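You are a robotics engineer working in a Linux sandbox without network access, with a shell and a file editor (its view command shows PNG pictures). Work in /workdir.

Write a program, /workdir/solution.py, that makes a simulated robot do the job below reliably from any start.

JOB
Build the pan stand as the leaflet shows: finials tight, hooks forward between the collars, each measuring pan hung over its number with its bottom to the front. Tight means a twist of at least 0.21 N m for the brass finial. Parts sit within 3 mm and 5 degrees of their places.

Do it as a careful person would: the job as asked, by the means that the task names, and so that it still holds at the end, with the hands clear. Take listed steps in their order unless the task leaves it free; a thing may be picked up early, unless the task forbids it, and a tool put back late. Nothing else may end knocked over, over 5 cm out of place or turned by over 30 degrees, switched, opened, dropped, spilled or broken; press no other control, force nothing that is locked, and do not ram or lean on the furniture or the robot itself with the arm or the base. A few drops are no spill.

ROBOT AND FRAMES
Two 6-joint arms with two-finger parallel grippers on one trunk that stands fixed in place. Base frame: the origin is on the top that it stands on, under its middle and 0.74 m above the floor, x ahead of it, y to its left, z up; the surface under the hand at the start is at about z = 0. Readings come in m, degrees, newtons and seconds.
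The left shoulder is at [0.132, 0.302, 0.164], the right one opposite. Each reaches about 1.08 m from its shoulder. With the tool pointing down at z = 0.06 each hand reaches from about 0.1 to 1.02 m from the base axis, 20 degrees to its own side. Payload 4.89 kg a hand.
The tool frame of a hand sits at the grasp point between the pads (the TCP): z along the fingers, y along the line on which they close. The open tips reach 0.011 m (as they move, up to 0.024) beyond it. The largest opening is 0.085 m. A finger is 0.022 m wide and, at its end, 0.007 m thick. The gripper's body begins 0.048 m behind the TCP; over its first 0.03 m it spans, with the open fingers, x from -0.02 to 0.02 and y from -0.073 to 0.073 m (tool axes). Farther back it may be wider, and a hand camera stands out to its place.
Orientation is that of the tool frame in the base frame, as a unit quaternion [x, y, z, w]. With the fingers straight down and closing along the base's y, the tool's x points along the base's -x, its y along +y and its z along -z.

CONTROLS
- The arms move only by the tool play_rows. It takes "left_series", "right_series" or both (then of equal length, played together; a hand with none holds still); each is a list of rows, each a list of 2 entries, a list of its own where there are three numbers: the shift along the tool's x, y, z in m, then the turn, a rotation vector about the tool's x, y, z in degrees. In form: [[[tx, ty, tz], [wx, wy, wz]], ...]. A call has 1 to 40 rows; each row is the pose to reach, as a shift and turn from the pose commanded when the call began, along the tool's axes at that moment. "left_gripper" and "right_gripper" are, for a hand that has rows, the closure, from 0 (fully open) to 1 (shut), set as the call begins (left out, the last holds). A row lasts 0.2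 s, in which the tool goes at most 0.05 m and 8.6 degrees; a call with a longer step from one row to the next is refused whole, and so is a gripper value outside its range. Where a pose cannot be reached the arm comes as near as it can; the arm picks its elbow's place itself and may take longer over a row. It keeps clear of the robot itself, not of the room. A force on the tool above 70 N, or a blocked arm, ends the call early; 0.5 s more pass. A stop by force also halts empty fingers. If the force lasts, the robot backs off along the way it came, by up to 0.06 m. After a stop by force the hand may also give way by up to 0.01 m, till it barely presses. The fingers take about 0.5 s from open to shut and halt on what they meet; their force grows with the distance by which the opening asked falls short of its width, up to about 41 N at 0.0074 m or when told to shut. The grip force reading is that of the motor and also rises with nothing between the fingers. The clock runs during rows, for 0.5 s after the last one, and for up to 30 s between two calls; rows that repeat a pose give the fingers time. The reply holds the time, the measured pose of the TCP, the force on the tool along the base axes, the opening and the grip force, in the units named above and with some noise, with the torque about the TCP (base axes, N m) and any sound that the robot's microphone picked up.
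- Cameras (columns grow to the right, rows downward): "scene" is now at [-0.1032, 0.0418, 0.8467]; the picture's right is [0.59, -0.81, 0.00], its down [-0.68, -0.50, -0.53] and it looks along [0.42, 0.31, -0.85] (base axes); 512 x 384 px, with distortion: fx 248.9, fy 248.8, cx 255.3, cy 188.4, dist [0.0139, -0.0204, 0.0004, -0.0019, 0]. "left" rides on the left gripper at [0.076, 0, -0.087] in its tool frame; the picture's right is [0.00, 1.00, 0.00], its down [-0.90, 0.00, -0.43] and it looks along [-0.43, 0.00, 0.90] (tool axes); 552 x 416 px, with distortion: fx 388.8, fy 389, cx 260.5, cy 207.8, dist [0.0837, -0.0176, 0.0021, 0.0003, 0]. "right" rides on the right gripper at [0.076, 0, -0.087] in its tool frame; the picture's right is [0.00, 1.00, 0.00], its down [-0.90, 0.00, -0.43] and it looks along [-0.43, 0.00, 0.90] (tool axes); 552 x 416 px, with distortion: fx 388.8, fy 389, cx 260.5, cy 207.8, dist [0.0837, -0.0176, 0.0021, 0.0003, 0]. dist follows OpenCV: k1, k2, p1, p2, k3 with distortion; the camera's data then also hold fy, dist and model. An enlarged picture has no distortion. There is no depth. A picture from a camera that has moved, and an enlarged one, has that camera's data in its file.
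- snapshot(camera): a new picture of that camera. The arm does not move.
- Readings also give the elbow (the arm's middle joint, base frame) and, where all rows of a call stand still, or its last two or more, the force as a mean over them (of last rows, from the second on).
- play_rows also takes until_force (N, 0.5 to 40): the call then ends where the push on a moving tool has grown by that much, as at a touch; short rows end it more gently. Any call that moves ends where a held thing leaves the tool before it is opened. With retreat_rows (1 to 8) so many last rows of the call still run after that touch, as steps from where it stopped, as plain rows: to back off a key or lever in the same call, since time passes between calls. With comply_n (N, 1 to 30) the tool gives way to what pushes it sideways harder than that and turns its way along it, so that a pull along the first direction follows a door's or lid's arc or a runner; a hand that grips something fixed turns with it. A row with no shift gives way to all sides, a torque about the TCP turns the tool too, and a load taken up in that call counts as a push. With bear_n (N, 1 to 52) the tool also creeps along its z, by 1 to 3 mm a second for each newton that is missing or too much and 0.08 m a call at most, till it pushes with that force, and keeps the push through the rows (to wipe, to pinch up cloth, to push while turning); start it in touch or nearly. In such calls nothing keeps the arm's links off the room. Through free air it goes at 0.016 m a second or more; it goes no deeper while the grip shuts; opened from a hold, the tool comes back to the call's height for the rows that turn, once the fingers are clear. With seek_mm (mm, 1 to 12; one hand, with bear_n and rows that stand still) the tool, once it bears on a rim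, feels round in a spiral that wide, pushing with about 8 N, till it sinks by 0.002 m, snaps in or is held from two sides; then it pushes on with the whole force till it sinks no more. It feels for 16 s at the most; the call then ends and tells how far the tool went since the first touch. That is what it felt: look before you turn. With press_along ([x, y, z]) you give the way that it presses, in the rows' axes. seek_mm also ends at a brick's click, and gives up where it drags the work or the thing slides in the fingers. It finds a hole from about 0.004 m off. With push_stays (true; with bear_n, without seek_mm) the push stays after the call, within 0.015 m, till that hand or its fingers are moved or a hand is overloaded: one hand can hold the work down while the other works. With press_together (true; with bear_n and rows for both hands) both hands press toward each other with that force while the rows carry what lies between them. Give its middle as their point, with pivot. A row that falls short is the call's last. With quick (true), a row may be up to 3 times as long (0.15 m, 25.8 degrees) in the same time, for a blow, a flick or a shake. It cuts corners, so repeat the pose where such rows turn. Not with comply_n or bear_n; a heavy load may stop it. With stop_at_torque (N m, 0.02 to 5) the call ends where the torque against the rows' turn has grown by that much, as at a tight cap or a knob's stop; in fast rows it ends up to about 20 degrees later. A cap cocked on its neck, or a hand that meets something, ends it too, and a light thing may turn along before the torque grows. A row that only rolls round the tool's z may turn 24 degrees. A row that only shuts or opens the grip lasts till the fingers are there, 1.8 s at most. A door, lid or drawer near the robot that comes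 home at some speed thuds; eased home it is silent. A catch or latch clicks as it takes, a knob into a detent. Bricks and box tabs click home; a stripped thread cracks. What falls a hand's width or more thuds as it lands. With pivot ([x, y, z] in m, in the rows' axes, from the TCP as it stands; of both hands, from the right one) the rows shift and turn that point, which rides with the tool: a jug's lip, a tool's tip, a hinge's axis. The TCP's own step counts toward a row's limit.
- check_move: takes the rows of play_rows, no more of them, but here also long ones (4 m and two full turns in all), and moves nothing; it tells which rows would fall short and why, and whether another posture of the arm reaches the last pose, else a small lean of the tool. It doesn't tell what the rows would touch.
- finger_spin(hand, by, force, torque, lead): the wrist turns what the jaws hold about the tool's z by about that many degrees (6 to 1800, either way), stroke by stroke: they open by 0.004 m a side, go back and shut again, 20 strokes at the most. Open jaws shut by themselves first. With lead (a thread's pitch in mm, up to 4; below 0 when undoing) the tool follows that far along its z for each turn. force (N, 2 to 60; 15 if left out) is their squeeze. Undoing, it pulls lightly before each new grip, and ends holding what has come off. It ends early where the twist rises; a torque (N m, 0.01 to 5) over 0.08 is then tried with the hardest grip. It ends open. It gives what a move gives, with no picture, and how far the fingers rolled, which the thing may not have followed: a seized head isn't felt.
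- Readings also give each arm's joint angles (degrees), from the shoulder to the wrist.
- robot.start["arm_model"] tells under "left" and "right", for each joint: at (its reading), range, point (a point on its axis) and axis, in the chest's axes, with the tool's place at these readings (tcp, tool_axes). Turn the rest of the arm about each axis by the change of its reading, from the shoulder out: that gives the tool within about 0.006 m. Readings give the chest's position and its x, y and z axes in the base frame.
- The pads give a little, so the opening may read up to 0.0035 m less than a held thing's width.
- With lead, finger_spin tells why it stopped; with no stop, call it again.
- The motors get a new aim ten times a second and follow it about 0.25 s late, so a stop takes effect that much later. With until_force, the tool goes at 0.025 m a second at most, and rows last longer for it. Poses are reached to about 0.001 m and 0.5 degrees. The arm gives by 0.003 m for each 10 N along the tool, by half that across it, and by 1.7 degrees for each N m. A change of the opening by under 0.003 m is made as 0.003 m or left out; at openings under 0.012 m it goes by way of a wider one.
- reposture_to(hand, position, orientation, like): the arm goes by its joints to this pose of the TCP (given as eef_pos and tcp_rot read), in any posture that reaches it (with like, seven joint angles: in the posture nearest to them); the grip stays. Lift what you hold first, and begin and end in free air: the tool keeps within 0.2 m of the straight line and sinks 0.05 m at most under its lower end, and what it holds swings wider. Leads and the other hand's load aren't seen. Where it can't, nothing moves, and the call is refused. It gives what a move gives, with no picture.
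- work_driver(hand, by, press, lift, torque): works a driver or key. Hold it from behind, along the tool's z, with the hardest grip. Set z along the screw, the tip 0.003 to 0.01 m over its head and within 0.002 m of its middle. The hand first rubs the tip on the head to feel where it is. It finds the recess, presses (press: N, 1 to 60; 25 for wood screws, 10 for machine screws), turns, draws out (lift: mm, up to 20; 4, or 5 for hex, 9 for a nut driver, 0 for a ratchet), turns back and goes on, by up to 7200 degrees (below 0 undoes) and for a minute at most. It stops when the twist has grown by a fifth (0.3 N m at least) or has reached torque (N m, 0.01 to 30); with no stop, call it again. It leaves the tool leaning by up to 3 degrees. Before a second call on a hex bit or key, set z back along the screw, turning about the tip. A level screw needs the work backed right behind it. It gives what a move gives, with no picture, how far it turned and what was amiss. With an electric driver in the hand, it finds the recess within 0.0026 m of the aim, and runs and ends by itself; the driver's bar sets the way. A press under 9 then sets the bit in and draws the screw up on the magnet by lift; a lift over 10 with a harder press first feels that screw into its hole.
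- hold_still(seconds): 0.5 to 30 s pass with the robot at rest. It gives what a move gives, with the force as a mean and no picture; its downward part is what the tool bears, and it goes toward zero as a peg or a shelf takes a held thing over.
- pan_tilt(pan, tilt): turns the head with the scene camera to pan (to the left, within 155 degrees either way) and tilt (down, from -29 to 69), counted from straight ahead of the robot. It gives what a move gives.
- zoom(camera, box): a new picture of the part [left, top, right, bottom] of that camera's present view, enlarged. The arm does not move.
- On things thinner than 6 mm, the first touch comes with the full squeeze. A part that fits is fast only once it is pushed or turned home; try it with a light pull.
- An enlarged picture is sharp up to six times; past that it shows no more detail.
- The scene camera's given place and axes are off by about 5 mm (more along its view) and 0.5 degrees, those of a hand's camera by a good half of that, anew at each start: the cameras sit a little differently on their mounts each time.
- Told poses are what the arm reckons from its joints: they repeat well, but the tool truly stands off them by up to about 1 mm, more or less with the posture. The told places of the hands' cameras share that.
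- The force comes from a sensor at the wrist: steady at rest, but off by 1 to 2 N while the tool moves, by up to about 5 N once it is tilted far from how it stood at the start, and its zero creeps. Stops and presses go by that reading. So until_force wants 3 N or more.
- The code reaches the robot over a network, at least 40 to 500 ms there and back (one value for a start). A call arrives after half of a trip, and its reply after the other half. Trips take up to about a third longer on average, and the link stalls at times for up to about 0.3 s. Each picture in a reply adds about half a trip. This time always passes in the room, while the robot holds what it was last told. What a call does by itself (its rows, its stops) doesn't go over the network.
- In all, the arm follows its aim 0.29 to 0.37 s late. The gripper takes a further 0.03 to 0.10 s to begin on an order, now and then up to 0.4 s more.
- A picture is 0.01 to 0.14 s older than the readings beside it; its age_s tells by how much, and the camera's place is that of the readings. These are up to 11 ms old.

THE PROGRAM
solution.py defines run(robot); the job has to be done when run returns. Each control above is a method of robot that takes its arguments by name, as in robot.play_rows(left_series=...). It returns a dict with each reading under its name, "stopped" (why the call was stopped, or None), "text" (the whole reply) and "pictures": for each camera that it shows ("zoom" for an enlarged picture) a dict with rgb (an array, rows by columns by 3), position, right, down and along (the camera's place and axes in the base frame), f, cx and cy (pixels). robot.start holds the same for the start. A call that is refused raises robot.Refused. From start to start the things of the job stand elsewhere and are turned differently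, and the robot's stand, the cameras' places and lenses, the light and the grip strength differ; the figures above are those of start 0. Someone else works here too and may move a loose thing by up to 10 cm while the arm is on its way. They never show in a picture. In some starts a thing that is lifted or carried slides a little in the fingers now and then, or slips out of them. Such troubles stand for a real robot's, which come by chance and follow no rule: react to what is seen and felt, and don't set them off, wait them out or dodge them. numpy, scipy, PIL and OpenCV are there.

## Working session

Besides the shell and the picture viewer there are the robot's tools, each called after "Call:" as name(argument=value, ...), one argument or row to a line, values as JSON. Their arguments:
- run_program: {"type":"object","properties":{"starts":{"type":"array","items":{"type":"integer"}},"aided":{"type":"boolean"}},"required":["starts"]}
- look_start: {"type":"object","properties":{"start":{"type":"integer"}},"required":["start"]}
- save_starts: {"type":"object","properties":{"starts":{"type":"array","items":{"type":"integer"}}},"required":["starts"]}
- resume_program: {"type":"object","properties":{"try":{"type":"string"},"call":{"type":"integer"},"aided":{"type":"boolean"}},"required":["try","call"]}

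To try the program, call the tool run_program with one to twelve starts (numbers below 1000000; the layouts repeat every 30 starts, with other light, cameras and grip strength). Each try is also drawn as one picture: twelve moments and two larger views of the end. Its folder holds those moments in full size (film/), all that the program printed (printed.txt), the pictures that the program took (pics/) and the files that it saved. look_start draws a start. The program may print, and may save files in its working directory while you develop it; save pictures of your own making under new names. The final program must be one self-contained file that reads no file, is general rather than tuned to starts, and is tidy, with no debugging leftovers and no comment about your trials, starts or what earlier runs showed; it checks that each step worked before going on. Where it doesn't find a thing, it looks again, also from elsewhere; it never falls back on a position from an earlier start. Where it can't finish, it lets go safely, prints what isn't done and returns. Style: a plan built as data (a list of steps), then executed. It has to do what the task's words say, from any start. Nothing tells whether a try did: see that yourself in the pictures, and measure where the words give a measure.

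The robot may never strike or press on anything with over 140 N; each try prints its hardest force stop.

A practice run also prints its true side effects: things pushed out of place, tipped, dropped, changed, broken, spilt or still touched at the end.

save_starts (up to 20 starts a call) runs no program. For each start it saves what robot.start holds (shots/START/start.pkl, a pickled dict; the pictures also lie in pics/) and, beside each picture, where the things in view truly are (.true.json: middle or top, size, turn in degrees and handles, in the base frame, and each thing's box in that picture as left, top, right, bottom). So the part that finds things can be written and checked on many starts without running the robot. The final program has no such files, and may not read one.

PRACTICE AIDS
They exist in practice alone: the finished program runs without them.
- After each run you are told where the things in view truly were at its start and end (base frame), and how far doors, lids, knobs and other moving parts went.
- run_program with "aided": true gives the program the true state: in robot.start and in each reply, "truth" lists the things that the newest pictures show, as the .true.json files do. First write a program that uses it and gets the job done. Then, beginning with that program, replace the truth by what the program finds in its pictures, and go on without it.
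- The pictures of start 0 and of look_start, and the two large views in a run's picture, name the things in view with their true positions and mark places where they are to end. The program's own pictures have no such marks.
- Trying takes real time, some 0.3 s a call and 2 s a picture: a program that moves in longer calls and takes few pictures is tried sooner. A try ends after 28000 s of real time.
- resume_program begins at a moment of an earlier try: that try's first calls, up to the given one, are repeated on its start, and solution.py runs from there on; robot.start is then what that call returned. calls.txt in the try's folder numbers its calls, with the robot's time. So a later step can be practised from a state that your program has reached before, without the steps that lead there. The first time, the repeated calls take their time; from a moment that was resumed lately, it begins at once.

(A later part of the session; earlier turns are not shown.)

```bash
cd /workdir && cat dev/debug.py dev/mk.py dev/lib.py dev/notes.sh dev/ed.py dev/show.py dev/dryall.sh dev/dry.py; ls runs | tail -30; nproc
```

```text
# ---- dev only
import pickle,time,traceback
np.set_printoptions(precision=4,suppress=True,linewidth=200)
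LOG=[];STEP=[''];NCALL=[0];TRUTH={}
_fit,_score,_look=fit,Part.score,Bench.look
def _plain(shape): return [(s.kind,s.pose.p,s.pose.R,s.half,s.drawn) for s in shape]
def look(self,at=None):
    v=_look(self,at);v.n=len(LOG)
    LOG.append(dict(step=STEP[0],call=NCALL[0],rgb=cv2.imencode('.png',v.rgb)[1],pose=(v.pose.p,v.pose.R),tool=(v.tool.p,v.tool.R),f=v.f,centre=v.centre,dist=v.dist,opening=self.hand.opening,fits=[],held=self.held and self.held.name,grip=self.grip and (self.grip.p.copy(),self.grip.R),
      parts={n:(p.pose.p,p.pose.R) for n,p in self.parts.items() if p.pose is not None}))
    return v
Bench.look=look
def fit(views,shape,pose,*a,**k):
    out=_fit(views,shape,pose,*a,**k)
    for v in views:
        if hasattr(v,'n'): LOG[v.n]['fits'].append((_plain(shape),(pose.p,pose.R),(out.p,out.R),_plain(v.screens)))
    return out
_refit,_spot=Bench.refit,Bench.spot
def refit(self,part,views,*a,**k):
    before=part.pose;S=[]
    def sc(s,vs,p): r=_score(s,vs,p);S.append((r,p));return r
    Part.score=sc;ok=_refit(self,part,views,*a,**k);Part.score=_score
    print('   refit',part.name,[v.n for v in views],'%.2f'%S[0][0],'' if ok else 'FAILED',before.inv()@S[0][1]);return ok
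def spot(self,part,views,*a,**k):
    S=[]
    def sc(s,vs,p): r=_score(s,vs,p);S.append(r);return r
    Part.score=sc;ok=_spot(self,part,views,*a,**k);Part.score=_score
    print('   spot',part.name,[v.n for v in views],np.round(sorted(S)[::-1][:3],2),part.pose if ok else 'FAILED');return ok
Bench.refit,Bench.spot=refit,spot
_inspect=Handler.inspect
def inspect(self,*a,**k):
    before=self.grip;S=[]
    def sc(s,vs,p): r=_score(s,vs,p);S.append(r);return r
    Part.score=sc
    try: return _inspect(self,*a,**k)
    finally:
        Part.score=_score;print('   inspect',len(LOG)-1,np.round(S,2),self.grip and before.inv()@self.grip)
Handler.inspect=inspect
class Spy:
    def __init__(s,r): s.r=r;s.start=r.start;s.Refused=r.Refused;s.clock=0
    def __getattr__(s,n):
        def call(**k):
            NCALL[0]+=1;r=getattr(s.r,n)(**k);s.clock=r.get('clock',s.clock)
            t=r['text'].split('clock')[0].strip() if n not in('snapshot','zoom') else ''
            if r.get('stopped') or n in('finger_spin',) or 'seek_mm' in k or any(w in r['text'] for w in('leant','out of reach','sound','heard','click','thud')): print('   #%d %s'%(NCALL[0],n),'|',brief(r['text']))
            return r
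        return call
def brief(t):
    return ' '.join(l for l in t.split('\n') if not l.startswith(('left_','right_','chest','head','clock','left joints','right joints')))[:500].replace('the force on the tool changed by as much as was asked; the commanded pose now lies on the row\'s line, as far along as the tool got','touch')
_run=run;_execute=globals().get('execute')
def run(robot):
    t0=time.time();spy=Spy(robot)
    if RESUME: spy.start={**RESUME['start'],**RESUME['reply'],'pictures':{'left':RESUME['lens']}}
    START[0]=spy.start
    import sys,io
    out=sys.stdout;sys.stdout=buf=io.StringIO()
    try: _run(spy)
    except Exception: print(traceback.format_exc())
    sys.stdout=out;open('notes.txt','w').write(buf.getvalue());print(STEP[0],'|',buf.getvalue().strip().split('\n')[-1][:200])
    print('END clock %.0f real %.0f calls %d pics %d'%(spy.clock,time.time()-t0,NCALL[0],len(LOG)))
    pickle.dump(LOG,open('log.pkl','wb'))
def _state(b):
    P=lambda p:None if p is None else (p.p,p.R)
    d={k:P(v) for k,v in vars(b).items() if isinstance(v,Pose)}
    other={k:v for k,v in vars(b).items() if isinstance(v,(int,float,str,bool,np.floating))}
    return dict(poses=d,other=other,parts={n:P(p.pose) for n,p in b.parts.items()},bases={n:p.base and p.base.name for n,p in b.parts.items()},fixtures=_plain(b.fixtures),aim=P(b.hand.aim),held=b.held and b.held.name,
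      start={k:v for k,v in START[0].items() if k in('arm_model','chest position')},lens={k:(np.zeros((416,552,3),np.uint8) if k=='rgb' else v) for k,v in START[0]['pictures']['left'].items()},
      reply={k:v for k,v in b.hand.reply.items() if k.startswith('left')},call=NCALL[0])
START=[None];RESUME=None;UNTIL=None;STATES={}
def execute(b,plan):
    first=0
    if RESUME:
        first=RESUME['index'];NCALL[0]=RESUME['call']
        for k,v in RESUME['poses'].items(): setattr(b,k,Pose(*v))
        for k,v in RESUME['other'].items(): setattr(b,k,v)
        for k,v in RESUME['parts'].items(): b.parts[k].pose=v and Pose(*v)
        for k,v in RESUME['bases'].items():
            if v: b.parts[k].rest(b.parts[v],b.parts[v].pose.inv()@b.parts[k].pose)
        b.fixtures=[Solid(k,Pose(p,R),h,d) for k,p,R,h,d in RESUME['fixtures']];b.hand.aim=Pose(*RESUME['aim'])
        if RESUME['held']: b.hold(b.parts[RESUME['held']],b.grip)
    def wrapped(index,name,step):
        def f(*args):
            if index not in STATES: STATES[index]=dict(_state(b),index=index,name=name);pickle.dump(STATES,open('states.pkl','wb'))
            if UNTIL is not None and index>=UNTIL: raise SystemExit
            STEP[0]=name;print('== %d %s #%d t=%.0f'%(index,name,NCALL[0],b.robot.clock))
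            step(*args)
            if 'site' in name: print('   foot',b.foot.pose,'site',b.site,'wall',b.wall,'mount',CAMERA.inv()@b.mount)
        return f
    plan=[(name,wrapped(k,name,step),*args) for k,(name,step,*args) in enumerate(plan)][first:]
    try:
        if _execute: _execute(b,plan)
        else:
            for name,step,*args in plan: step(*args)
        STATES[first+len(plan)]=dict(_state(b),index=first+len(plan),name='end');pickle.dump(STATES,open('states.pkl','wb'))
    except SystemExit: pass
import sys,glob,pickle,base64,zlib,ast,os
# usage: mk.py [from=RUN:INDEX] [until=N] [extra.py] [final]
o=dict(a.split('=') for a in sys.argv[1:] if '=' in a)
s=''.join(open(f).read() for f in sorted(glob.glob('/workdir/src/[0-9]*.py')))
if 'final' not in sys.argv:
    s+=''.join(open(a).read() for a in sys.argv[1:] if a.endswith('.py'))
    s+=open('/workdir/dev/debug.py').read()
if 'from' in o:
    run,k=o['from'].split(':');run=sorted(glob.glob('/workdir/runs/%s*'%run))[-1]
    st=pickle.load(open(run+'/states.pkl','rb'))[int(k)]
    s+='import base64,zlib\nRESUME=pickle.loads(zlib.decompress(base64.b64decode(%r)))\n'%base64.b64encode(zlib.compress(pickle.dumps(st)))
    print('resume',os.path.basename(run),'call',st['call'],st['name'])
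if 'until' in o: s+='UNTIL=%s\n'%o['until']
ast.parse(s);open('/workdir/solution.py','w').write(s)
import sys,pickle,glob,time,os
sys.path.insert(0,'/workdir/dev')
from mont import mont
for f in sorted(glob.glob('/workdir/src/[0-9]*.py')): exec(compile(open(f).read(),f,'exec'))
np.set_printoptions(precision=3,suppress=True,linewidth=200)
def pic(r): return list(r['pictures'].values())[0]
def overlay(view,items,scale=1,crop=None):
    im=cv2.resize(view.rgb,None,fx=scale,fy=scale,interpolation=cv2.INTER_CUBIC).copy()
    allp=[]
    for shape,pose in items:
        pts,px,n,_=view.edges(shape,pose)
        if not len(px): continue
        w=agreement(view,shape,pose)[:,1]**2
        allp.append(px)
        for p,ww in zip(px,w):
            q=np.round((p+0.5)*scale-0.5).astype(int)
            cv2.rectangle(im,tuple(q-(scale>1)*0),tuple(q+1),(0,255,255) if ww>0.15 else (255,0,255),-1)
    if crop and allp:
        c=(np.vstack(allp).min(0)+np.vstack(allp).max(0))/2*scale
        w,h=crop; x=int(np.clip(c[0]-w/2,0,max(im.shape[1]-w,0)));y=int(np.clip(c[1]-h/2,0,max(im.shape[0]-h,0)))
        im=im[y:y+h,x:x+w]
    return im
def matches(view, shape, pose, blur):
    rows, pixels, normals,_ = view.edges(shape, pose)
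    if not len(rows):
        return rows, pixels, normals, np.zeros(0)
    offsets, clear = view.steps(pixels, normals, 2.5 * blur)
    weight = clear ** 2 * np.exp(-0.5 * (offsets / blur) ** 2)
    best = np.arange(len(rows)), weight.argmax(1)
    return rows, pixels + offsets[best][:, None] * normals, normals, weight[best]
def dimfit(groups,par,free,blurs=(5,3,2,1.5,1,1,1),prior=3.0):
    """groups: list of (views, maker(par)->(shape,pose)); par: dict; free: names. Fits by re-matching edges."""
    par=dict(par);p0=dict(par)
    for blur in blurs:
        rows=[];res=[];W=[]
        for views,maker in groups:
            shape,pose=maker(par)
            for v in views:
                eye=pose.inv()@v.pose.p
                def allpts(shape,pose,like=None):
                    eye=pose.inv()@v.pose.p
                    r=[s.edges(eye,step) for s in shape if s.drawn]
                    return r
                pts,tgt,nrm,w=matches(v,shape,pose,blur);pts=pts[:,:3]
                if not len(pts): continue
                # attach each point to its solid, in normalised solid coordinates
                step=4*min(np.linalg.norm(s.pose.p-eye) for s in shape)/v.f[0]
                own=np.zeros(len(pts),int);bd=np.full(len(pts),9.)
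                for k,s in enumerate(shape):
                    if not s.drawn: continue
                    e=s.edges(eye,step)[:,:3]
                    if not len(e): continue
                    d=np.linalg.norm(pts[:,None]-e[None],axis=2).min(1);own[d<bd]=k;bd=np.minimum(bd,d)
                loc=np.array([(shape[k].pose.inv()@p)/np.maximum(shape[k].half,1e-9) for k,p in zip(own,pts)])
                def miss(pp):
                    sh,po=maker(pp);P=np.zeros_like(pts)
                    for k in set(own): P[own==k]=sh[k].pose@(loc[own==k]*sh[k].half)
                    return ((v.project(po@P)-tgt)*nrm).sum(1)
                m=miss(par);J=np.stack([(miss({**par,n:par[n]+0.01})-m)/0.01 for n in free],1)
                rows.append(J);res.append(m);W.append(w)
        J=np.vstack(rows);m=np.concatenate(res);w=np.concatenate(W);st=np.zeros(len(free))
        cur=np.array([par[n]-p0[n] for n in free])
        for _ in range(5):
            t=w/(1+((m+J@st)/(0.5*blur))**2)/(0.5*blur)**2*0.25
            Hm=(J.T*t)@J+np.eye(len(free))/prior**2
            st=-np.linalg.solve(Hm,(J.T*t)@m+cur/prior**2)
        for n,s in zip(free,st): par[n]+=s
    sd=np.sqrt(np.diag(np.linalg.inv(Hm)))
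    return par,dict(zip(free,sd))
def show(par,sd): print('  '.join('%s=%.2f(%.2f)'%(n,par[n],sd[n]) for n in sd))
def load(path): return pickle.load(open('/workdir/runs/%s/log.pkl'%path,'rb'))
def truths(L,name):
    best=[]
    for r in L:
        t=[x for x in r.get('truth',[]) if x['name']==name]
        if len(t)>len(best): best=t
    return best
def toolof(r):
    h=r['hand'];return Pose(h['left_eef_pos'],Rotation.from_quat(h['left_tcp_rot']).as_matrix()),h['left_opening']
def mkview(r,mount=CAMERA):
    T,o=toolof(r);v=View(pic(r),T@mount,finger_screens(T,o));v.tool=T;return v
def unplain(L): return [Solid(k,Pose(p,R),h,d) for k,p,R,h,d in L]
def logview(e):
    rgb=cv2.imdecode(e['rgb'],1);R=e['pose'][1]
    v=View(dict(rgb=rgb,position=e['pose'][0],right=R[:,0],down=R[:,1],along=R[:,2],f=e['f'][0],fy=e['f'][1],cx=e['centre'][0],cy=e['centre'][1],dist=e['dist']))
    v.pose=Pose(*e['pose']);v.tool=Pose(*e['tool']);v.screens=finger_screens(v.tool,e['opening']);return v
def rundir(s):
    return s if '_' in str(s) else sorted(os.path.basename(d) for d in glob.glob('/workdir/runs/*_start%s'%s))[-1]
class Fake:
    Refused=RuntimeError
def restore(run,index):
    """A Builder with the knowledge that a run had at a step."""
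    run=sorted(glob.glob('/workdir/runs/%s*'%run))[-1];S=pickle.load(open(run+'/states.pkl','rb'))[index]
    r=Fake();r.start={**S['start'],**S['reply'],'pictures':{'left':S['lens']}};b=Builder(r)
    for k,v in S['poses'].items(): setattr(b,k,Pose(*v))
    for k,v in S['other'].items(): setattr(b,k,v)
    for k,v in S['parts'].items(): b.parts[k].pose=v and Pose(*v)
    for k,v in S['bases'].items():
        if v: b.parts[k].rest(b.parts[v],b.parts[v].pose.inv()@b.parts[k].pose)
    b.fixtures=unplain(S['fixtures']);b.hand.aim=Pose(*S['aim']);return b
def blame(b,tool,opening,but=()):
    q=b.hand.kin.solve(tool)
    if q is None: return 'unreachable'
    out={'self':b.hand.kin.clearance(q,[])[0]}
    for k,s in enumerate(b.fixtures): out['fix%d'%k]=b.hand.kin.clearance(q,[s])[0]
    f=finger_balls(opening)
    for n,p in b.parts.items():
        if p.pose is not None and p not in but:
            out[n]=b.hand.kin.clearance(q,p.solids())[0]
            out['f '+n]=0.008+4*min((s.distance(tool@f[:,:3])-f[:,3]).min() for s in p.solids())
    return ', '.join('%s %.0f'%(k,v*1000) for k,v in sorted(out.items(),key=lambda kv:kv[1])[:2] if v<0.03)
#!/bin/bash
# notes.sh RUNPREFIX [from pattern]
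for d in $(ls -d /workdir/runs/$1*); do echo "--- $(basename $d)"; sed -n "/${2:-==}/,\$p" $d/notes.txt | grep -v '^  File\|^    [a-z~^][a-z~^_.]*[(. ~^]\|^       \|^Traceback' | cut -c1-${3:-220}; done
def sub(f,a,b):
    f='/workdir/'+f;s=open(f).read(); assert s.count(a)==1,(f,s.count(a),a); open(f,'w').write(s.replace(a,b,1))
def between(f,a,b,new):
    f='/workdir/'+f;s=open(f).read();i=s.index(a);j=len(s) if b is None else s.index(b,i+1);open(f,'w').write(s[:i]+new+s[j:])
from lib import *
# usage: show.py start n n n...  (r suffix: raw; f: film frame)
L=load(rundir(sys.argv[1]));ims=[];lab=[]
for a in sys.argv[2:]:
    n=int(a.rstrip('r'));e=L[n];v=logview(e);im=v.rgb
    if not a.endswith('r'):
        for sh,p0,p1,scr in e['fits'][-2:]:
            v.screens=unplain(scr);v.rgb=im;im=overlay(v,[(unplain(sh),Pose(*p1))])
    ims.append(im);lab.append('%s %s'%(a,e['step']))
mont(ims,min(3,len(ims)),'/workdir/pics/a.png',lab)
#!/bin/bash
cd /workdir/dev; export OMP_NUM_THREADS=1 OPENBLAS_NUM_THREADS=1
L=(${@:-$(seq 0 29)}); n=${#L[@]}; h=$(((n+1)/2))
python3 dry.py ${L[@]:0:$h} > /tmp/d1.txt 2>&1 & python3 dry.py ${L[@]:$h} > /tmp/d2.txt 2>&1; wait; cat /tmp/d1.txt /tmp/d2.txt
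"""Runs the plan without vision or physics on a layout, to test the motion planning."""
from layouts import *
import io,contextlib,lib
G=vars(lib)
def truth(s):
    T=layout(s);hb=tp(T['hook board'][0]) if 'hook board' in T else flat(np.mean([t['centre'] for t in T['square brass post']],0)*[1,1,0]+[0.1,0,0])
    foot=tp(T['limestone foot'][0]) if 'limestone foot' in T else flat(hb.p+[-0.1,0.34,0])
    r=T['collared brass rail'][0];rail=tp(r).shifted(r['centre'][2]*Z)
    if s in(5,17,23,28): rail=rail@Pose(R=turn(Y,-90))
    rb=tp(T['rail board'][0]) if 'rail board' in T else (rail.levelled() if rail.p[2]>0.02 else flat(foot.p+[0.19,0,0]))
    pb=tp(T['pan board'][0]) if 'pan board' in T else flat([hb.p[0]-0.008,foot.p[1]+0.335,0])
    P={'foot':foot,'hook board':hb,'rail':rail,'rail board':rb,'pan board':pb}
    for k,t in enumerate(sorted(T['brass finial'],key=lambda t:t['centre'][1]),1): P['finial %d'%k]=flat([*t['centre'][:2],0.012])
    for n,(x,y) in zip(PANS,((-0.045,-0.05),(0.113,0.05),(-0.045,0.05),(0.113,-0.05))): P[n]=pb@flat([x,y,0.012+PANS[n][1]/1000],180)
    return P
class Dummy:
    def __init__(s,tool): s.tool=tool;s.screens=[];s.pose=tool@CAMERA;s.twin=None
class Dry:
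    Refused=RuntimeError
    def __init__(s,start): s.start=start;s.r={k:v for k,v in start.items() if k.startswith('left')};s.r.update(text='',stopped=None,right_eef_pos=[0,-1,0]);s.rows=0;s.worst=(1,'');s.step='';s.width=0.028;s.kin=Kinematics(start)
    def set(s,P):
        q=s.kin.solve(P);a=np.zeros(7)
        if q is None: s.worst=(-1,s.step+' unreachable');q=s.b.hand.q
        a[JOINTS]=q;s.r.update({'left_eef_pos':P.p,'left_tcp_rot':Rotation.from_matrix(P.R).as_quat(),'left_joint angles':a});return q
    def play_rows(s,left_series=None,left_gripper=None,**k):
        if left_series:
            qs=[s.set(s.b.hand.aim@Pose(p,turn(w,1))) for p,w in left_series];s.rows+=len(qs)+3
            if np.abs(np.diff([s.b.hand.q]+qs,axis=0)).max()>30: s.worst=(-2,s.step+' jump')
            c=s.kin.clearance(qs[::2],s.b.obstacles())
            if c.min()<s.worst[0]:
                import traceback
                s.worst=(c.min(),s.step+('' if c.min()>0.007 else ' '+'/'.join(f.name for f in traceback.extract_stack()[-5:-2])+' '+blame(s.b,s.kin.poses(qs[::2][c.argmin()])[0],0.05)))
        if left_gripper is not None: s.r['left_opening']=s.width if left_gripper==1 else (1-left_gripper)*FULL_OPENING
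        return dict(s.r)
    def finger_spin(s,**k): s.set(s.b.hand.pose.shifted(-0.0075*Z));return dict(s.r,stopped='twist',text='twist')
def patch(P,robot):
    G['fit']=lambda views,shape,guess,*a,**k:guess
    G['support']=lambda views,shape,pose:0.9 if shape is not HOLES or abs(pose.R[:,2]@robot.b.rail.pose.R[:,2])>0.7 else 0.1
    Bench.look=lambda b,at=None:Dummy(b.hand.pose)
    def spot(b,part,*a,**k):
        if part.pose is None or part.lost: part.pose=P[part.name]
        return True
    Bench.spot=spot
    def wall(b):
        robot.b=b;b.wall=P['hook board'].p[0]-0.612;b.fixtures.append(block([-900,-2000,0],[b.wall*1000,2000,2000]))
    Bench.find_wall=wall;Bench.park_right_arm=lambda b:None
    def lower(b,pose,force=8): b.put(pose);return 0.0
    Handler.lower=lower
    if not hasattr(Handler,'_reach'): Handler._reach=Handler.reach
    def reach(b,part,*a,**k):
        robot.width=0.066 if 'board' in part.name else {'foot':.028,'post':.016,'rail':.014,'fini':.028,'hook':.019}.get(part.name[:4]) or PANS[part.name][0]/500
        c=Handler._reach(b,part,*a,**k);robot.log.append((part.name,round(angle(b.hand.pose.R[:,2],-Z))));return c
    Handler.reach=reach
_choose=Handler.choose;WHY=['']
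def choose(b,part,grips,goals=(),but=()):
    c=_choose(b,part,grips,goals,but)
    if c is None and VERBOSE:
        def room(g,o): return min([b.room(part.pose@g,o,[part]),b.room(backed(part.pose@g,HOVER),o)]+[b.room(x@g,o,[part,*but]) for x in goals])
        g,o=max(grips,key=lambda go:room(*go))
        WHY[0]='%s at %s wall %.3f tool %s: '%(part.name,part.pose.p,b.wall,(part.pose@g).R[:,2])+' | '.join([blame(b,part.pose@g,o,[part]),blame(b,backed(part.pose@g,HOVER),o)]+[blame(b,x@g,o,[part,*but]) for x in goals])+(' foot %s'%b.foot.pose.p[:2])
    return c
Handler.choose=choose;VERBOSE=os.environ.get('V')
def dry(s,hook=None):
    P=truth(s);robot=Dry(pickle.load(open('/workdir/shots/%d/start.pkl'%s,'rb')));robot.log=[];patch(P,robot);fails=[]
    def execute(b,plan):
        robot.b=b
        for name,step,*a in plan:
            robot.step=name;t=time.time()
            try:
                if hook: hook(b,name,P)
                step(*a)
            except Trouble as e:
                fails.append('%s: %s'%(name,e) if not VERBOSE else '' if fails and 'pan' in name and 'hook' in ''.join(fails) else '\n    %s: %s'%(name,WHY[0] if 'no room' in str(e) or 'no place' in str(e) else e))
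                if b.held: b.held.pose=Pose([5,5,5]);b.held=b.grip=b.hand.load=None
                if not name.startswith(('hook','fin')) and 'pan' not in name: break
            if time.time()-t>25: fails.append('%s slow %.0f'%(name,time.time()-t))
    G['execute']=execute
    with contextlib.redirect_stdout(io.StringIO()): G['run'](robot)
    return robot,fails,P
if __name__=='__main__':
    for s in map(int,sys.argv[1:]):
        t=time.time();r,fails,P=dry(s);b=r.b
        print(s,'%.0fs rows %d'%(time.time()-t,r.rows),'worst %.0f %s'%(r.worst[0]*1000,r.worst[1]),'move',np.round((b.foot.pose.p-P['foot'].p)[:2]*1000),'%.0f'%b.foot.pose.yaw,'takes',len(r.log),'board',np.round(b.parts['rail board'].pose.gap(P['rail board']),3),*fails,flush=True)
020_start0
021_start19
021_start2
021_start29
022_start19
022_start2
022_start29
023_start19
023_start2
024_start19
025_start19
026_start19
027_start19
028_start19
029_start19
030_start63
030_start65
030_start67
030_start71
030_start72
030_start73
030_start74
030_start77
030_start80
030_start86
030_start88
030_start89
031_start74
032_start89
033_start65
2
```

View /workdir/start0/pics/000_scene.png

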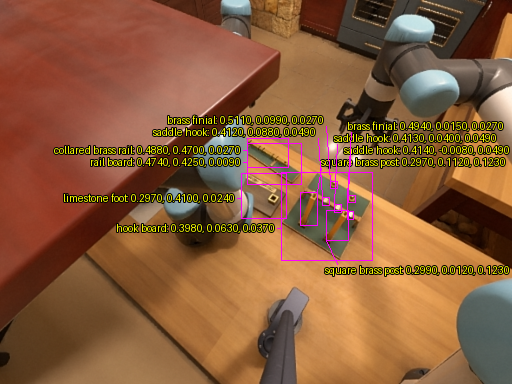

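```bash
cd /workdir && dev/notes.sh 030_start63 "== 7" 170 | head -150
```

```text
--- 030_start63
== 7 post 1 #68 t=156
   refit post 1 [24] 0.86  [-0.1  0.5  0. ] mm [-0.6   0.08 -0.09] deg
   refit post 1 [25] 0.60  [0.4 0.2 0. ] mm [ 0.27 -0.13 -0.  ] deg
   refit post 1 [24, 25] 0.65  [-0.   0.1  0. ] mm [-0.14  0.01  0.03] deg
   inspect 29 [0.75] [ 0.5  0.7 -1.2] mm [ 0.   -0.12  0.13] deg
   #84 play_rows | stopped in row 15 (left hand): touch
   short -0.001333613292828259 [-0.5 -1.2  0.9]
   refit post 1 [30] 0.83  [1.  0.3 0. ] mm [ 0.34 -0.4   0.06] deg
== 8 foot #87 t=188
== 9 post 2 #87 t=188
   refit post 2 [31] 0.87  [0.1 0.1 0. ] mm [-0.    0.02 -0.19] deg
   refit post 2 [32] 0.64  [0.  0.6 0. ] mm [-0.72  0.01  0.14] deg
   refit post 2 [31, 32] 0.69  [0.  0.1 0. ] mm [ 0.23 -0.01  0.01] deg
   inspect 36 [0.65] [ 0.9  0.3 -0.3] mm [ 0.11 -0.2   0.02] deg
   #104 play_rows | stopped in row 15 (left hand): touch
   short -0.0007475379007819 [-0.2 -1.1  0.7]
   refit post 2 [37] 0.80  [0.5 1.  0. ] mm [ 0.23 -0.23  0.35] deg
== 10 rail #107 t=225
   refit post 1 [38, 39] 0.83  [-0.  0.  0.] mm [ 0.04 -0.    0.1 ] deg
   refit post 2 [40, 41] 0.86  [-0.   0.1  0. ] mm [ 0.29 -0.13  0.05] deg
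   studs [-0.     -0.1604  0.2433] [-0.0006  0.1599  0.2433]
   rail 0.64 [463.4 518.6  24.1] mm [ 3.19 -0.02  0.19] deg [0.5712561237757647, 0.0794551018000534]
   refit rail [48] 0.71  [-0.7 -0.  -0.2] mm [0.09 0.57 0.52] deg
   refit rail [49] 0.70  [ 0.1 -0.1  0. ] mm [ 0.08 -0.39  0.61] deg
   refit rail [48, 49] 0.69  [-0.   0.1 -0.2] mm [-0.03 -0.03  0.33] deg
   inspect 51 [0.69] [-0.3 -0.6 -0.2] mm [ 0.14 -0.05 -0.17] deg
    None [-0.1 -0.1 -1.9] [0.04, -0.01, 0.02]
    None [-0.3 -0.1 -1.9] [0.02, -0.05, 0.03]
    None [-0.6 -0.1 -1.9] [0.03, -0.04, 0.04]
   #141 play_rows | stopped in row 9 (left hand): touch
   short -0.0012603528714907608 [-0.7 -0.1 -1.8]
   refit rail [52] 0.71  [ 0.2 -0.2  0. ] mm [0.02 0.   0.  ] deg
== 11 finial 1 #144 t=282
   refit post 1 [53, 54] 0.69  [ 0.1 -0.   0. ] mm [0.28 0.06 0.07] deg
   refit finial 1 [55] 0.86  [-0.1  0.5  0. ] mm [0. 0. 0.] deg
   refit finial 1 [56] 0.85  [-0.1  0.1  0. ] mm [0. 0. 0.] deg
   refit finial 1 [55, 56] 0.85  [ 0.  -0.1  0. ] mm [0. 0. 0.] deg
   inspect 60 [0.71] [-0.3  0.5 -0.3] mm [ 0.   -0.17 -0.31] deg
   #164 play_rows | stopped in row 4 (left hand): touch
   short 0.001884825923248068 [ 0.  -0.1  0.9]
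   #165 finger_spin | fingers rolled: 1040.0 strokes: 7
   spun 0.0040000000000000036 [ 0.1 -0.4  3.9] mm [-139.76    0.05   -0.23] deg [ 0.3 -0.5  0.1]
   #166 finger_spin | fingers rolled: 900.0 strokes: 6
   spun 0.007199999999999984 [-0.7 -0.2  0.7] mm [-139.29   -0.22   -0.81] deg [ 0.4 -0.2  0.3]
   #167 finger_spin | fingers rolled: 251.0 strokes: 4 stopped: the twist at the wrist rose to the torque asked for
   spun 0.008000000000000007 [-1.   0.2 -0.1] mm [ 9.29 -0.19  0.04] deg [ 0.5 -0.3  0. ]
   refit finial 1 [61] 0.82  [-0.3  0.1 -0.9] mm [0. 0. 0.] deg
== 12 finial 2 #170 t=482
   refit post 2 [62, 63] 0.72  [0.1 0.  0. ] mm [ 0.41 -0.86 -0.02] deg
   refit finial 2 [64] 0.95  [0.2 0.4 0. ] mm [0. 0. 0.] deg
   refit finial 2 [65] 0.84  [-0.   0.2  0. ] mm [0. 0. 0.] deg
   refit finial 2 [64, 65] 0.88  [ 0.  -0.1  0. ] mm [0. 0. 0.] deg
   #183 play_rows | stopped in row 10 (left hand): touch
   refit finial 2 [66] 0.87  [-0.9 -0.   0. ] mm [0. 0. 0.] deg
   refit finial 2 [67] 0.86  [-0.  -0.1  0. ] mm [0. 0. 0.] deg
   refit finial 2 [66, 67] 0.86  [0. 0. 0.] mm [0. 0. 0.] deg
   inspect 71 [0.69] [ 1.   0.3 -0. ] mm [0.   0.05 0.1 ] deg
   #202 play_rows | stopped in row 5 (left hand): touch
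   short 0.0013135220894629485 [ 0.5 -0.7  1.5]
   #203 finger_spin | fingers rolled: 990.0 strokes: 7
   spun 0.0040000000000000036 [ 1.5 -1.8  3.3] mm [-89.68   0.21   0.42] deg [ 0.6 -0.4  0.3]
   #204 finger_spin | fingers rolled: 900.0 strokes: 6
   spun 0.007399999999999962 [ 3.5 -2.7 -0.1] mm [-89.51   0.13   0.67] deg [ 0.7 -0.3  0.2]
   #205 finger_spin | fingers rolled: 302.0 strokes: 4 stopped: the twist at the wrist rose to the torque asked for
   spun 0.009599999999999997 [ 4.3  0.1 -2.3] mm [11.93  0.08 -0.24] deg [ 0.5 -0.8 -0.1]
   refit finial 2 [72] 0.82  [ 2.4 -0.7  0.4] mm [0. 0. 0.] deg
== 13 hook 1 #208 t=708
   refit hook 4 [73] 0.48  [0.  0.5 0. ] mm [-1.2   0.09 -0.12] deg
   refit hook 4 [74] 0.44  [0.1 0.3 0. ] mm [-0.   -0.15 -0.01] deg
   refit hook 4 [73, 74] 0.47  [-0.  -0.1 -0. ] mm [-0.32  0.07 -0.07] deg
   inspect 78 [0.75] [ 0.  -1.4 -0. ] mm [ 0.42 -0.01  0.74] deg
   refit rail [75, 76, 77, 78] 0.66  [-0.6 -0.1  0. ] mm [0.15 0.   0.  ] deg
     [ 1.7 -0.1 26.5] mm [0.33 0.02 0.25] deg [ 1.9 -0.8 -0.6]
     [ 1.6 -0.1 18.7] mm [0.25 0.05 0.23] deg [ 1.8 -0.7  0. ]
     [ 0.3  0.2 16.7] mm [0.25 0.05 0.23] deg [ 1.8 -0.5 -0.5]
   #226 play_rows | stopped in row 9 (left hand): touch
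   short 0.0009066211953120962 [ 1.2 -0.2  0.5]
   refit rail [80] 0.65  [ 0.5 -0.3  0. ] mm [0.06 0.   0.  ] deg
   refit hook 4 [80] 0.44  [0.2 1.9 0. ] mm [-0.84 -0.04 -0.06] deg
   hook True True [   0.2 -106.1    9.2] mm [-0.84 -0.04 -0.06] deg
== 14 hook 2 #230 t=746
   refit hook 3 [81] 0.49  [0.4 0.9 0. ] mm [-1.09  0.08 -0.11] deg
   refit hook 3 [82] 0.44  [-0.1 -0.3 -0. ] mm [ 0.38 -0.46  0.01] deg
   refit hook 3 [81, 82] 0.52  [-0.   0.1  0. ] mm [-0.01 -0.   -0.04] deg
   inspect 86 [0.77] [ 0.  -1.5 -0. ] mm [ 0.24 -0.01  0.81] deg
   refit rail [83, 84, 85, 86] 0.66  [-0.2  0.2  0. ] mm [-0.06  0.    0.  ] deg
     [ 0.9  0.7 26.1] mm [-0.06 -0.07  0.11] deg [ 2.2 -0.6 -0.7]
     [ 0.9  0.5 18.3] mm [-0.06 -0.07  0.11] deg [ 1.9 -0.9 -0.2]
     [ 0.1  0.1 16.2] mm [-0.06 -0.07  0.11] deg [ 1.8 -0.6 -0.4]
   #249 play_rows | stopped in row 9 (left hand): touch
   short 0.0004950200935248394 [ 1.9 -0.3  1. ]
   refit rail [88] 0.68  [0.1 0.2 0. ] mm [0.03 0.   0.  ] deg
   refit hook 3 [88] 0.50  [0. 2. 0.] mm [-0.47  0.05 -0.05] deg
   hook True True [  0.  -34.    9.2] mm [-0.47  0.05 -0.05] deg
== 15 hook 3 #253 t=782
   refit hook 2 [89] 0.49  [0.4 0.8 0. ] mm [-1.09  0.1  -0.09] deg
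   refit hook 2 [90] 0.34  [0.1 0.2 0. ] mm [ 0.26 -0.41 -0.03] deg
   refit hook 2 [89, 90] 0.45  [-0.1 -0.   0. ] mm [-0.29  0.09 -0.13] deg
   inspect 94 [0.84] [ 0.  -1.1 -0.1] mm [ 0.42 -0.02  1.58] deg
   refit rail [91, 92, 93, 94] 0.63  [ 0.1 -0.1  0. ] mm [0.07 0.   0.  ] deg
     [ 1.2 -0.1 26.1] mm [-0.01  0.13  0.05] deg [ 1.8 -0.4 -0.4]
     [ 0.5  0.  18.1] mm [-0.01  0.13  0.05] deg [ 1.6 -0.2 -0.6]
     [-0.8  0.4 15.9] mm [-0.01  0.13  0.05] deg [ 1.7 -0.8 -1. ]
   #271 play_rows | stopped in row 9 (left hand): touch
   short 0.000985410939017911 [ 1.5 -0.4  0.9]
   refit rail [96] 0.66  [-0.6 -0.2  0. ] mm [-0.05  0.    0.  ] deg
   refit hook 2 [96] 0.47  [-0.1  2.2  0. ] mm [-0.77  0.11 -0.04] deg
   hook True True [-0.1 38.2  9.2] mm [-0.77  0.11 -0.04] deg
== 16 hook 4 #275 t=821
   refit hook 1 [97] 0.44  [0.8 0.7 0. ] mm [-1.18 -0.08 -0.09] deg
   refit hook 1 [98] 0.57  [-0.2  0.1  0. ] mm [-0.12 -0.23  0.01] deg
   refit hook 1 [97, 98] 0.50  [ 0.1 -0.  -0. ] mm [ 0.03  0.02 -0.05] deg
   inspect 102 [0.77] [ 0.  -0.8 -0. ] mm [ 0.31 -0.01  1.02] deg
   refit rail [99, 100, 101, 102] 0.56  [0.6 0.2 0. ] mm [0.19 0.   0.  ] deg
     [ 0.9  0.4 25.7] mm [ 0.11 -0.08  0.09] deg [ 2.2 -0.8 -0.7]
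     [ 0.  -0.1 17.6] mm [ 0.11 -0.08  0.09] deg [ 1.9 -0.3 -0.7]
     [ 0.  -0.  15.6] mm [ 0.11 -0.08  0.09] deg [ 2.  -0.1 -0.3]
   #294 play_rows | stopped in row 9 (left hand): touch
   short 0.0012589244288335466 [ 2.1 -0.6  1.2]
   refit rail [104] 0.55  [-0.2 -0.2  0. ] mm [-0.22  0.    0.  ] deg
   refit hook 1 [104] 0.50  [-0.4  1.2  0. ] mm [-0.05 -0.08 -0.08] deg
   hook True True [ -0.4 109.2   9.2] mm [-0.05 -0.08 -0.08] deg
== 17 25 ml pan #298 t=863
   refit rail [105, 106] 0.56  [0.1 1.1 0. ] mm [0.14 0.   0.  ] deg
   refit hook 4 [105, 106] 0.65  [-0.1 -1.1  0.2] mm [1.37 0.38 0.23] deg
   seen True True [   0.2 -107.2    9.4] mm [0.53 0.35 0.16] deg
   refit 25 ml pan [107] 0.79  [-0.2 -0.4  0. ] mm [0.48 0.   0.  ] deg
   refit 25 ml pan [108] 0.72  [-0.1 -0.   0. ] mm [-0.16  0.    0.  ] deg
   refit 25 ml pan [107, 108] 0.75  [0. 0. 0.] mm [0.07 0.   0.  ] deg
   width 0.04
   inspect 112 [0.55] [-1.1 -0.1  0.8] mm [-0.31  0.48  1.04] deg
     None [ 0.2 -2.6 -1.7]
     None [-0.1 -3.  -2.3]
     None [ 0.3 -3.2 -2.4]
     None [-0.6 -3.8  0.3]
   refit 25 ml pan [113] 0.57 FAILED [-1.8  1.5 -2.2] mm [-0.72  0.62  0.7 ] deg
   pan False [0. 0. 0.] mm [0. 0. 0.] deg
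== 18 40 ml pan #322 t=914
   refit rail [114, 115] 0.52  [ 0.7 -0.6  0. ] mm [-0.08  0.    0.  ] deg
   refit hook 3 [114, 115] 0.61  [-0.1 -0.1  0.2] mm [ 0.85  0.45 -0.36] deg
   seen True True [ -0.1 -34.1   9.4] mm [ 0.39  0.51 -0.42] deg
   refit 40 ml pan [116] 0.83  [ 0.3 -0.8  0. ] mm [0.92 0.   0.  ] deg
   refit 40 ml pan [117] 0.75  [-0.2  0.2  0. ] mm [-0.02  0.    0.  ] deg
   refit 40 ml pan [116, 117] 0.78  [ 0.  -0.1  0. ] mm [0.03 0.   0.  ] deg
   width 0.046
   inspect 121 [0.56] [ 0.2 -0.4  0.4] mm [0.07 0.67 0.87] deg
     None [ 0.9 -3.1 -2.3]
     None [ 0.7 -3.  -2.7]
     None [ 1.  -3.3 -2.6]
```

```bash
cd /workdir && for r in 031_start74 032_start89 033_start65; do dev/notes.sh $r "==" 200 | head -40; done; ls runs/030_start63 runs/030_start63/film
```

```text
--- 031_start74
--- 032_start89
--- 033_start65
runs/030_start63:
calls.txt
film
film.png
log.pkl
notes.txt
pics
printed.txt
solution.py
states.pkl

runs/030_start63/film:
00_0s.png
01_27s.png
02_70s.png
03_110s.png
04_144s.png
05_183s.png
06_240s.png
07_299s.png
08_478s.png
09_705s.png
10_878s.png
11_1054s.pngsed: can't read /workdir/runs/031_start74/notes.txt: No such file or directory
sed: can't read /workdir/runs/032_start89/notes.txt: No such file or directory
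sed: can't read /workdir/runs/033_start65/notes.txt: No such file or directory
```

```bash
cd /workdir && for s in 65 67 73 74 77 86 88 89; do dev/notes.sh 030_start$s "== 10" 200 | head -18 | grep -v "refit rail\|play_rows"; done
```

```text
--- 030_start65
== 10 rail #112 t=222
   refit post 1 [40, 41] 0.77  [ 0.6 -0.   0. ] mm [0.23 0.13 0.04] deg
   refit post 2 [42, 43] 0.79  [-0.   0.1  0. ] mm [-0.05  0.07  0.02] deg
   studs [ 0.001  -0.1602  0.2433] [0.0002 0.16   0.2433]
   rail 0.58 [470.4 422.1  24.2] mm [-0.11 -0.01 -0.14] deg [0.054045720853070904, 0.5546893350413076]
   inspect 53 [0.67] [-0.2  0.2 -0.1] mm [ 0.81 -0.01  0.09] deg
    None [-4.4  1.6  1.3] [-0.37, -0.02, 0.04]
    None [-4.4  1.6  1.1] [-0.36, 0.0, 0.04]
    None [-4.9  1.9  2. ] [-0.44, -0.09, 0.04]
   short 0.010773777876052826 [-4.4  1.4  2.3]
rail: the rail does not go onto the studs
== 10 rail #148 t=280
   refit post 1 [54, 55] 0.07 FAILED [0. 0. 0.] mm [-0.69  2.1  -0.25] deg
--- 030_start67
== 10 rail #94 t=200
   refit post 1 [32, 33] 0.79  [-0.1 -0.   0. ] mm [-0.25  0.21  0.02] deg
   refit post 2 [34, 35] 0.80  [-0.4 -0.1  0. ] mm [-0.39  0.12  0.03] deg
   studs [ 0.0007 -0.1601  0.2433] [0.0001 0.1598 0.2433]
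   rail 0.6 [425.3 468.8  24.3] mm [-6.05  0.05  0.05] deg [0.6616077016044364, 0.08061888268812294]
   inspect 45 [0.69] [-0.  -1.   0.1] mm [ 0.01  0.02 -1.01] deg
    None [ 0.2 -0.3 -1.8] [0.03, 0.07, 0.01]
    None [ 0.2 -0.1 -1.9] [-0.01, 0.07, 0.02]
    None [ 0.2 -0.1 -1.5] [-0.03, 0.05, 0.01]
   short -0.0018885750350901842 [ 0.4  0.5 -1.3]
== 11 finial 1 #130 t=253
   refit post 1 [47, 48] 0.75  [ 0.1 -0.   0. ] mm [-1.4   0.12  0.05] deg
--- 030_start73
== 10 rail #109 t=230
   refit post 1 [39, 40] 0.80  [-0.1  0.   0. ] mm [0.71 0.35 0.1 ] deg
   refit post 2 [41, 42] 0.82  [-0.  0.  0.] mm [0.17 0.05 0.03] deg
   studs [ 0.0013 -0.1604  0.2433] [0.0002 0.1599 0.2433]
   rail 0.57 [450.6 567.1  23.9] mm [-10.62   0.03  -0.07] deg [0.7789989469493316, 0.07939698921186462]
   inspect 52 [0.68] [ 0.1  0.3 -0.9] mm [ 0.11 -0.01  1.46] deg
    None [-0.7  0.4 -2.5] [-0.06, -0.11, 0.05]
    None [-0.8  0.1 -3. ] [-0.03, -0.13, 0.06]
    None [-0.2  0.4 -2.5] [-0.02, -0.02, 0.06]
   short -0.0027046889069338442 [ 0.   0.  -2.4]
== 11 finial 1 #146 t=285
   refit post 1 [54, 55] 0.77  [-0.  0.  0.] mm [0.02 0.31 0.13] deg
--- 030_start74
== 10 rail #129 t=275
   refit post 1 [42, 43] 0.71  [-0.3  0.   0. ] mm [ 0.29  0.22 -0.  ] deg
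   refit post 2 [44, 45] 0.72  [-0.3  0.   0. ] mm [-0.23  0.04  0.05] deg
   studs [ 0.0005 -0.16    0.2433] [-0.0002  0.1598  0.2433]
   rail 0.48 [470.7 472.6  24.7] mm [-0.77  0.19 -0.15] deg [0.6809240722916388, 0.08714792873010184]
   inspect 55 [0.62] [ 0.1  0.9 -0.5] mm [0.07 0.01 0.9 ] deg
    None [ 0.8  0.  -1. ] [-0.25, 0.09, 0.01]
    None [ 0.8  0.  -1.2] [-0.25, 0.09, 0.01]
    None [ 0.6  0.2 -0.3] [-0.39, 0.06, 0.02]
   short 0.008905827135315597 [ 0.6 -0.1 -2.5]
rail: the rail does not go onto the studs
== 10 rail #162 t=330
   refit post 1 [56, 57] 0.17 FAILED [-0.  0.  0.] mm [ 1.08 -0.15 -0.61] deg
--- 030_start77
== 10 rail #87 t=206
   refit post 1 [30, 31] 0.69  [-0.3 -0.1  0. ] mm [0.47 0.43 0.04] deg
   refit post 2 [32, 33] 0.78  [ 0.  -0.1  0. ] mm [0.27 0.   0.06] deg
   studs [ 0.0014 -0.1602  0.2433] [0.     0.1596 0.2433]
   rail 0.58 [531.8 468.7   9. ] mm [-1.76 -0.24  0.  ] deg [0.05045966732623249, 0.6508360885659252]
   spot rail [40] [0.36 0.35 0.18] [556.2 451.8   8.7] mm [-3.91 -2.6  -0.33] deg
   inspect 44 [0.67] [0.1 0.8 0. ] mm [-0.03  0.01  0.25] deg
    None [ 0.6  0.  -2.3] [0.02, 0.04, 0.03]
    None [ 0.6 -0.5 -2.3] [0.07, 0.04, 0.03]
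   short 0.018996591752675873 [ 0.5 -0.8 -2.5]
--- 030_start86
== 10 rail #87 t=200
   refit post 1 [30, 31] 0.74  [-0.1  0.   0. ] mm [0.55 0.25 0.02] deg
   refit post 2 [32, 33] 0.80  [-0.1  0.   0. ] mm [ 0.24 -0.07  0.04] deg
   studs [ 0.0009 -0.1601  0.2433] [-0.0003  0.1599  0.2433]
   rail 0.52 [451.6 481.7  21. ] mm [21.67  7.95  4.52] deg [0.7969997081090202, 0.14299330116098374]
   inspect 43 [0.66] [-0.1 -0.2 -0.9] mm [-0.12 -0.06 -1.26] deg
    None [-0.6  0.3 -2.1] [-0.03, -0.08, -0.02]
    None [-0.5  0.1 -2.3] [0.0, -0.05, -0.02]
    None [-0.1  0.5 -2.1] [-0.04, -0.02, 0.0]
   short 0.009345523088741314 [-0.2  0.2  0. ]
rail: the rail does not go onto the studs
== 10 rail #123 t=260
   refit post 1 [44, 45] 0.22 FAILED [-0. -0.  0.] mm [-0.08 -0.78  0.62] deg
--- 030_start88
== 10 rail #87 t=217
   refit post 1 [30, 31] 0.83  [0.3 0.  0. ] mm [-0.13  0.2  -0.07] deg
   refit post 2 [32, 33] 0.84  [-0.1 -0.1  0. ] mm [ 0.64  0.06 -0.04] deg
   studs [ 0.0011 -0.1597  0.2433] [0.0002 0.1601 0.2433]
   rail 0.65 [530.3 471.    7.9] mm [ 3.09  0.04 -0.  ] deg [0.045380969912357044, 0.688093767465849]
   inspect 43 [0.48] [-0.8  0.9 -0.2] mm [3.33 0.   0.24] deg
    None [ 5.9  4.9 -1. ] [-0.13, -0.22, 1.07]
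    None [ 5.8  4.7 -1.6] [-0.09, -0.15, 1.05]
    None [5.6 4.9 2.7] [0.52, -0.13, 1.0]
   short 0.010580829886259413 [6.4 5.1 2.9]
rail: the rail does not go onto the studs
== 10 rail #121 t=286
--- 030_start89
== 10 rail #87 t=225
   refit post 1 [30, 31] 0.75  [-0.4  0.   0. ] mm [0.6  0.43 0.11] deg
   refit post 2 [32, 33] 0.69  [0.1 0.1 0. ] mm [ 0.37 -0.06  0.08] deg
   studs [ 0.0013 -0.1604  0.2433] [-0.0002  0.1598  0.2433]
   rail 0.46 [447.  420.3  25.4] mm [-1.35  0.28 -0.12] deg [0.6345546188491181, 0.08500179290544921]
   inspect 45 [0.62] [ 0.2 -0.3 -0.5] mm [-0.1   0.02  0.47] deg
    None [ 0.6 -0.4  0.2] [-0.06, 0.09, -0.01]
    None [ 0.6 -0.4  0. ] [-0.08, 0.09, -0.01]
```

```bash
cd /workdir && ls runs/031_start74 runs/032_start89 runs/033_start65; cat runs/031_start74/printed.txt | head -30; cat runs/033_start65/printed.txt | head -40
```

```text
runs/031_start74:
calls.txt
film
film.png
pics
printed.txt
solution.py

runs/032_start89:
L.pkl
calls.txt
film
film.png
pics
printed.txt
solution.py

runs/033_start65:
calls.txt
film
film.png
pics
printed.txt
solution.py
{'name': 'limestone foot', 'centre': [0.36, 0.463, 0.024], 'size': [0.37, 0.12, 0.047], 'yaw': 88.0, 'tilt': 0, 'foot_top_z': [0.0, 0.047]}
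{'name': 'square brass post', 'centre': [0.365, 0.623, 0.132], 'size': [0.016, 0.016, 0.222], 'yaw': 88.0, 'tilt': 0, 'foot_top_z': [0.021, 0.243]}
{'name': 'square brass post', 'centre': [0.356, 0.303, 0.132], 'size': [0.016, 0.016, 0.222], 'yaw': 88.0, 'tilt': 0, 'foot_top_z': [0.021, 0.243]}
{'name': 'collared brass rail', 'centre': [0.361, 0.462, 0.24], 'size': [0.344, 0.018, 0.018], 'yaw': 88.0, 'tilt': 4, 'foot_top_z': [0.219, 0.26]}
{'name': 'rail board', 'centre': [0.469, 0.473, 0.009], 'size': [0.376, 0.066, 0.018], 'yaw': 89.0, 'tilt': 0, 'foot_top_z': [0.0, 0.018]}
{'name': 'collared brass rail', 'centre': [0.352, 0.418, 0.239], 'size': [0.344, 0.018, 0.018], 'yaw': 91.0, 'tilt': 4, 'foot_top_z': [0.219, 0.26]}
0 0.2396 [-4.2, 1.6, 1.9] [-0.49, -0.01, 0.06] 0.0149
2 0.2417 [-4.7, 1.6, 0.5] [-0.24, -0.04, 0.0] 0.0149
2 0.2433 [-4.4, 1.6, 0.2] [-0.19, -0.02, 0.02] 0.0143
2 0.245 [-4.5, 1.8, -0.7] [-0.09, 0.0, 0.04] 0.0143
2 0.2467 [-4.9, 1.8, -1.8] [0.05, 0.04, 0.01] 0.0139
2 0.2488 [-4.7, 1.7, -3.0] [0.21, 0.06, 0.02] 0.0139
2 0.2509 [-4.4, 1.6, -3.2] [0.22, 0.07, 0.02] 0.0139
2 0.2525 [-4.5, 1.5, -2.7] [0.21, 0.02, 0.0] 0.0139
-2 0.2511 [-4.5, 1.4, -2.5] [0.19, -0.01, -0.02] 0.0139
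-2 0.2486 [-4.5, 1.8, -2.3] [0.17, -0.02, 0.04] 0.0139
-2 0.2477 [-4.4, 1.9, -0.7] [-0.06, -0.05, 0.06] 0.0139
-2 0.2455 [-4.7, 1.9, 0.4] [-0.26, 0.0, 0.05] 0.0139
-2 0.2434 [-4.7, 1.6, 1.9] [-0.45, -0.05, 0.02] 0.0143
-2 0.2419 [-4.5, 2.0, 1.6] [-0.47, 0.0, 0.06] 0.0143
-2 0.2394 [-4.3, 1.6, 1.5] [-0.48, 0.06, 0.04] 0.0149
-1 0.2391 [-4.3, 1.7, 3.2] [-0.46, 0.07, 0.03] 0.0149
-1 0.239 [-3.9, 2.0, 7.9] [-0.44, 0.12, 0.05] 0.0149
```

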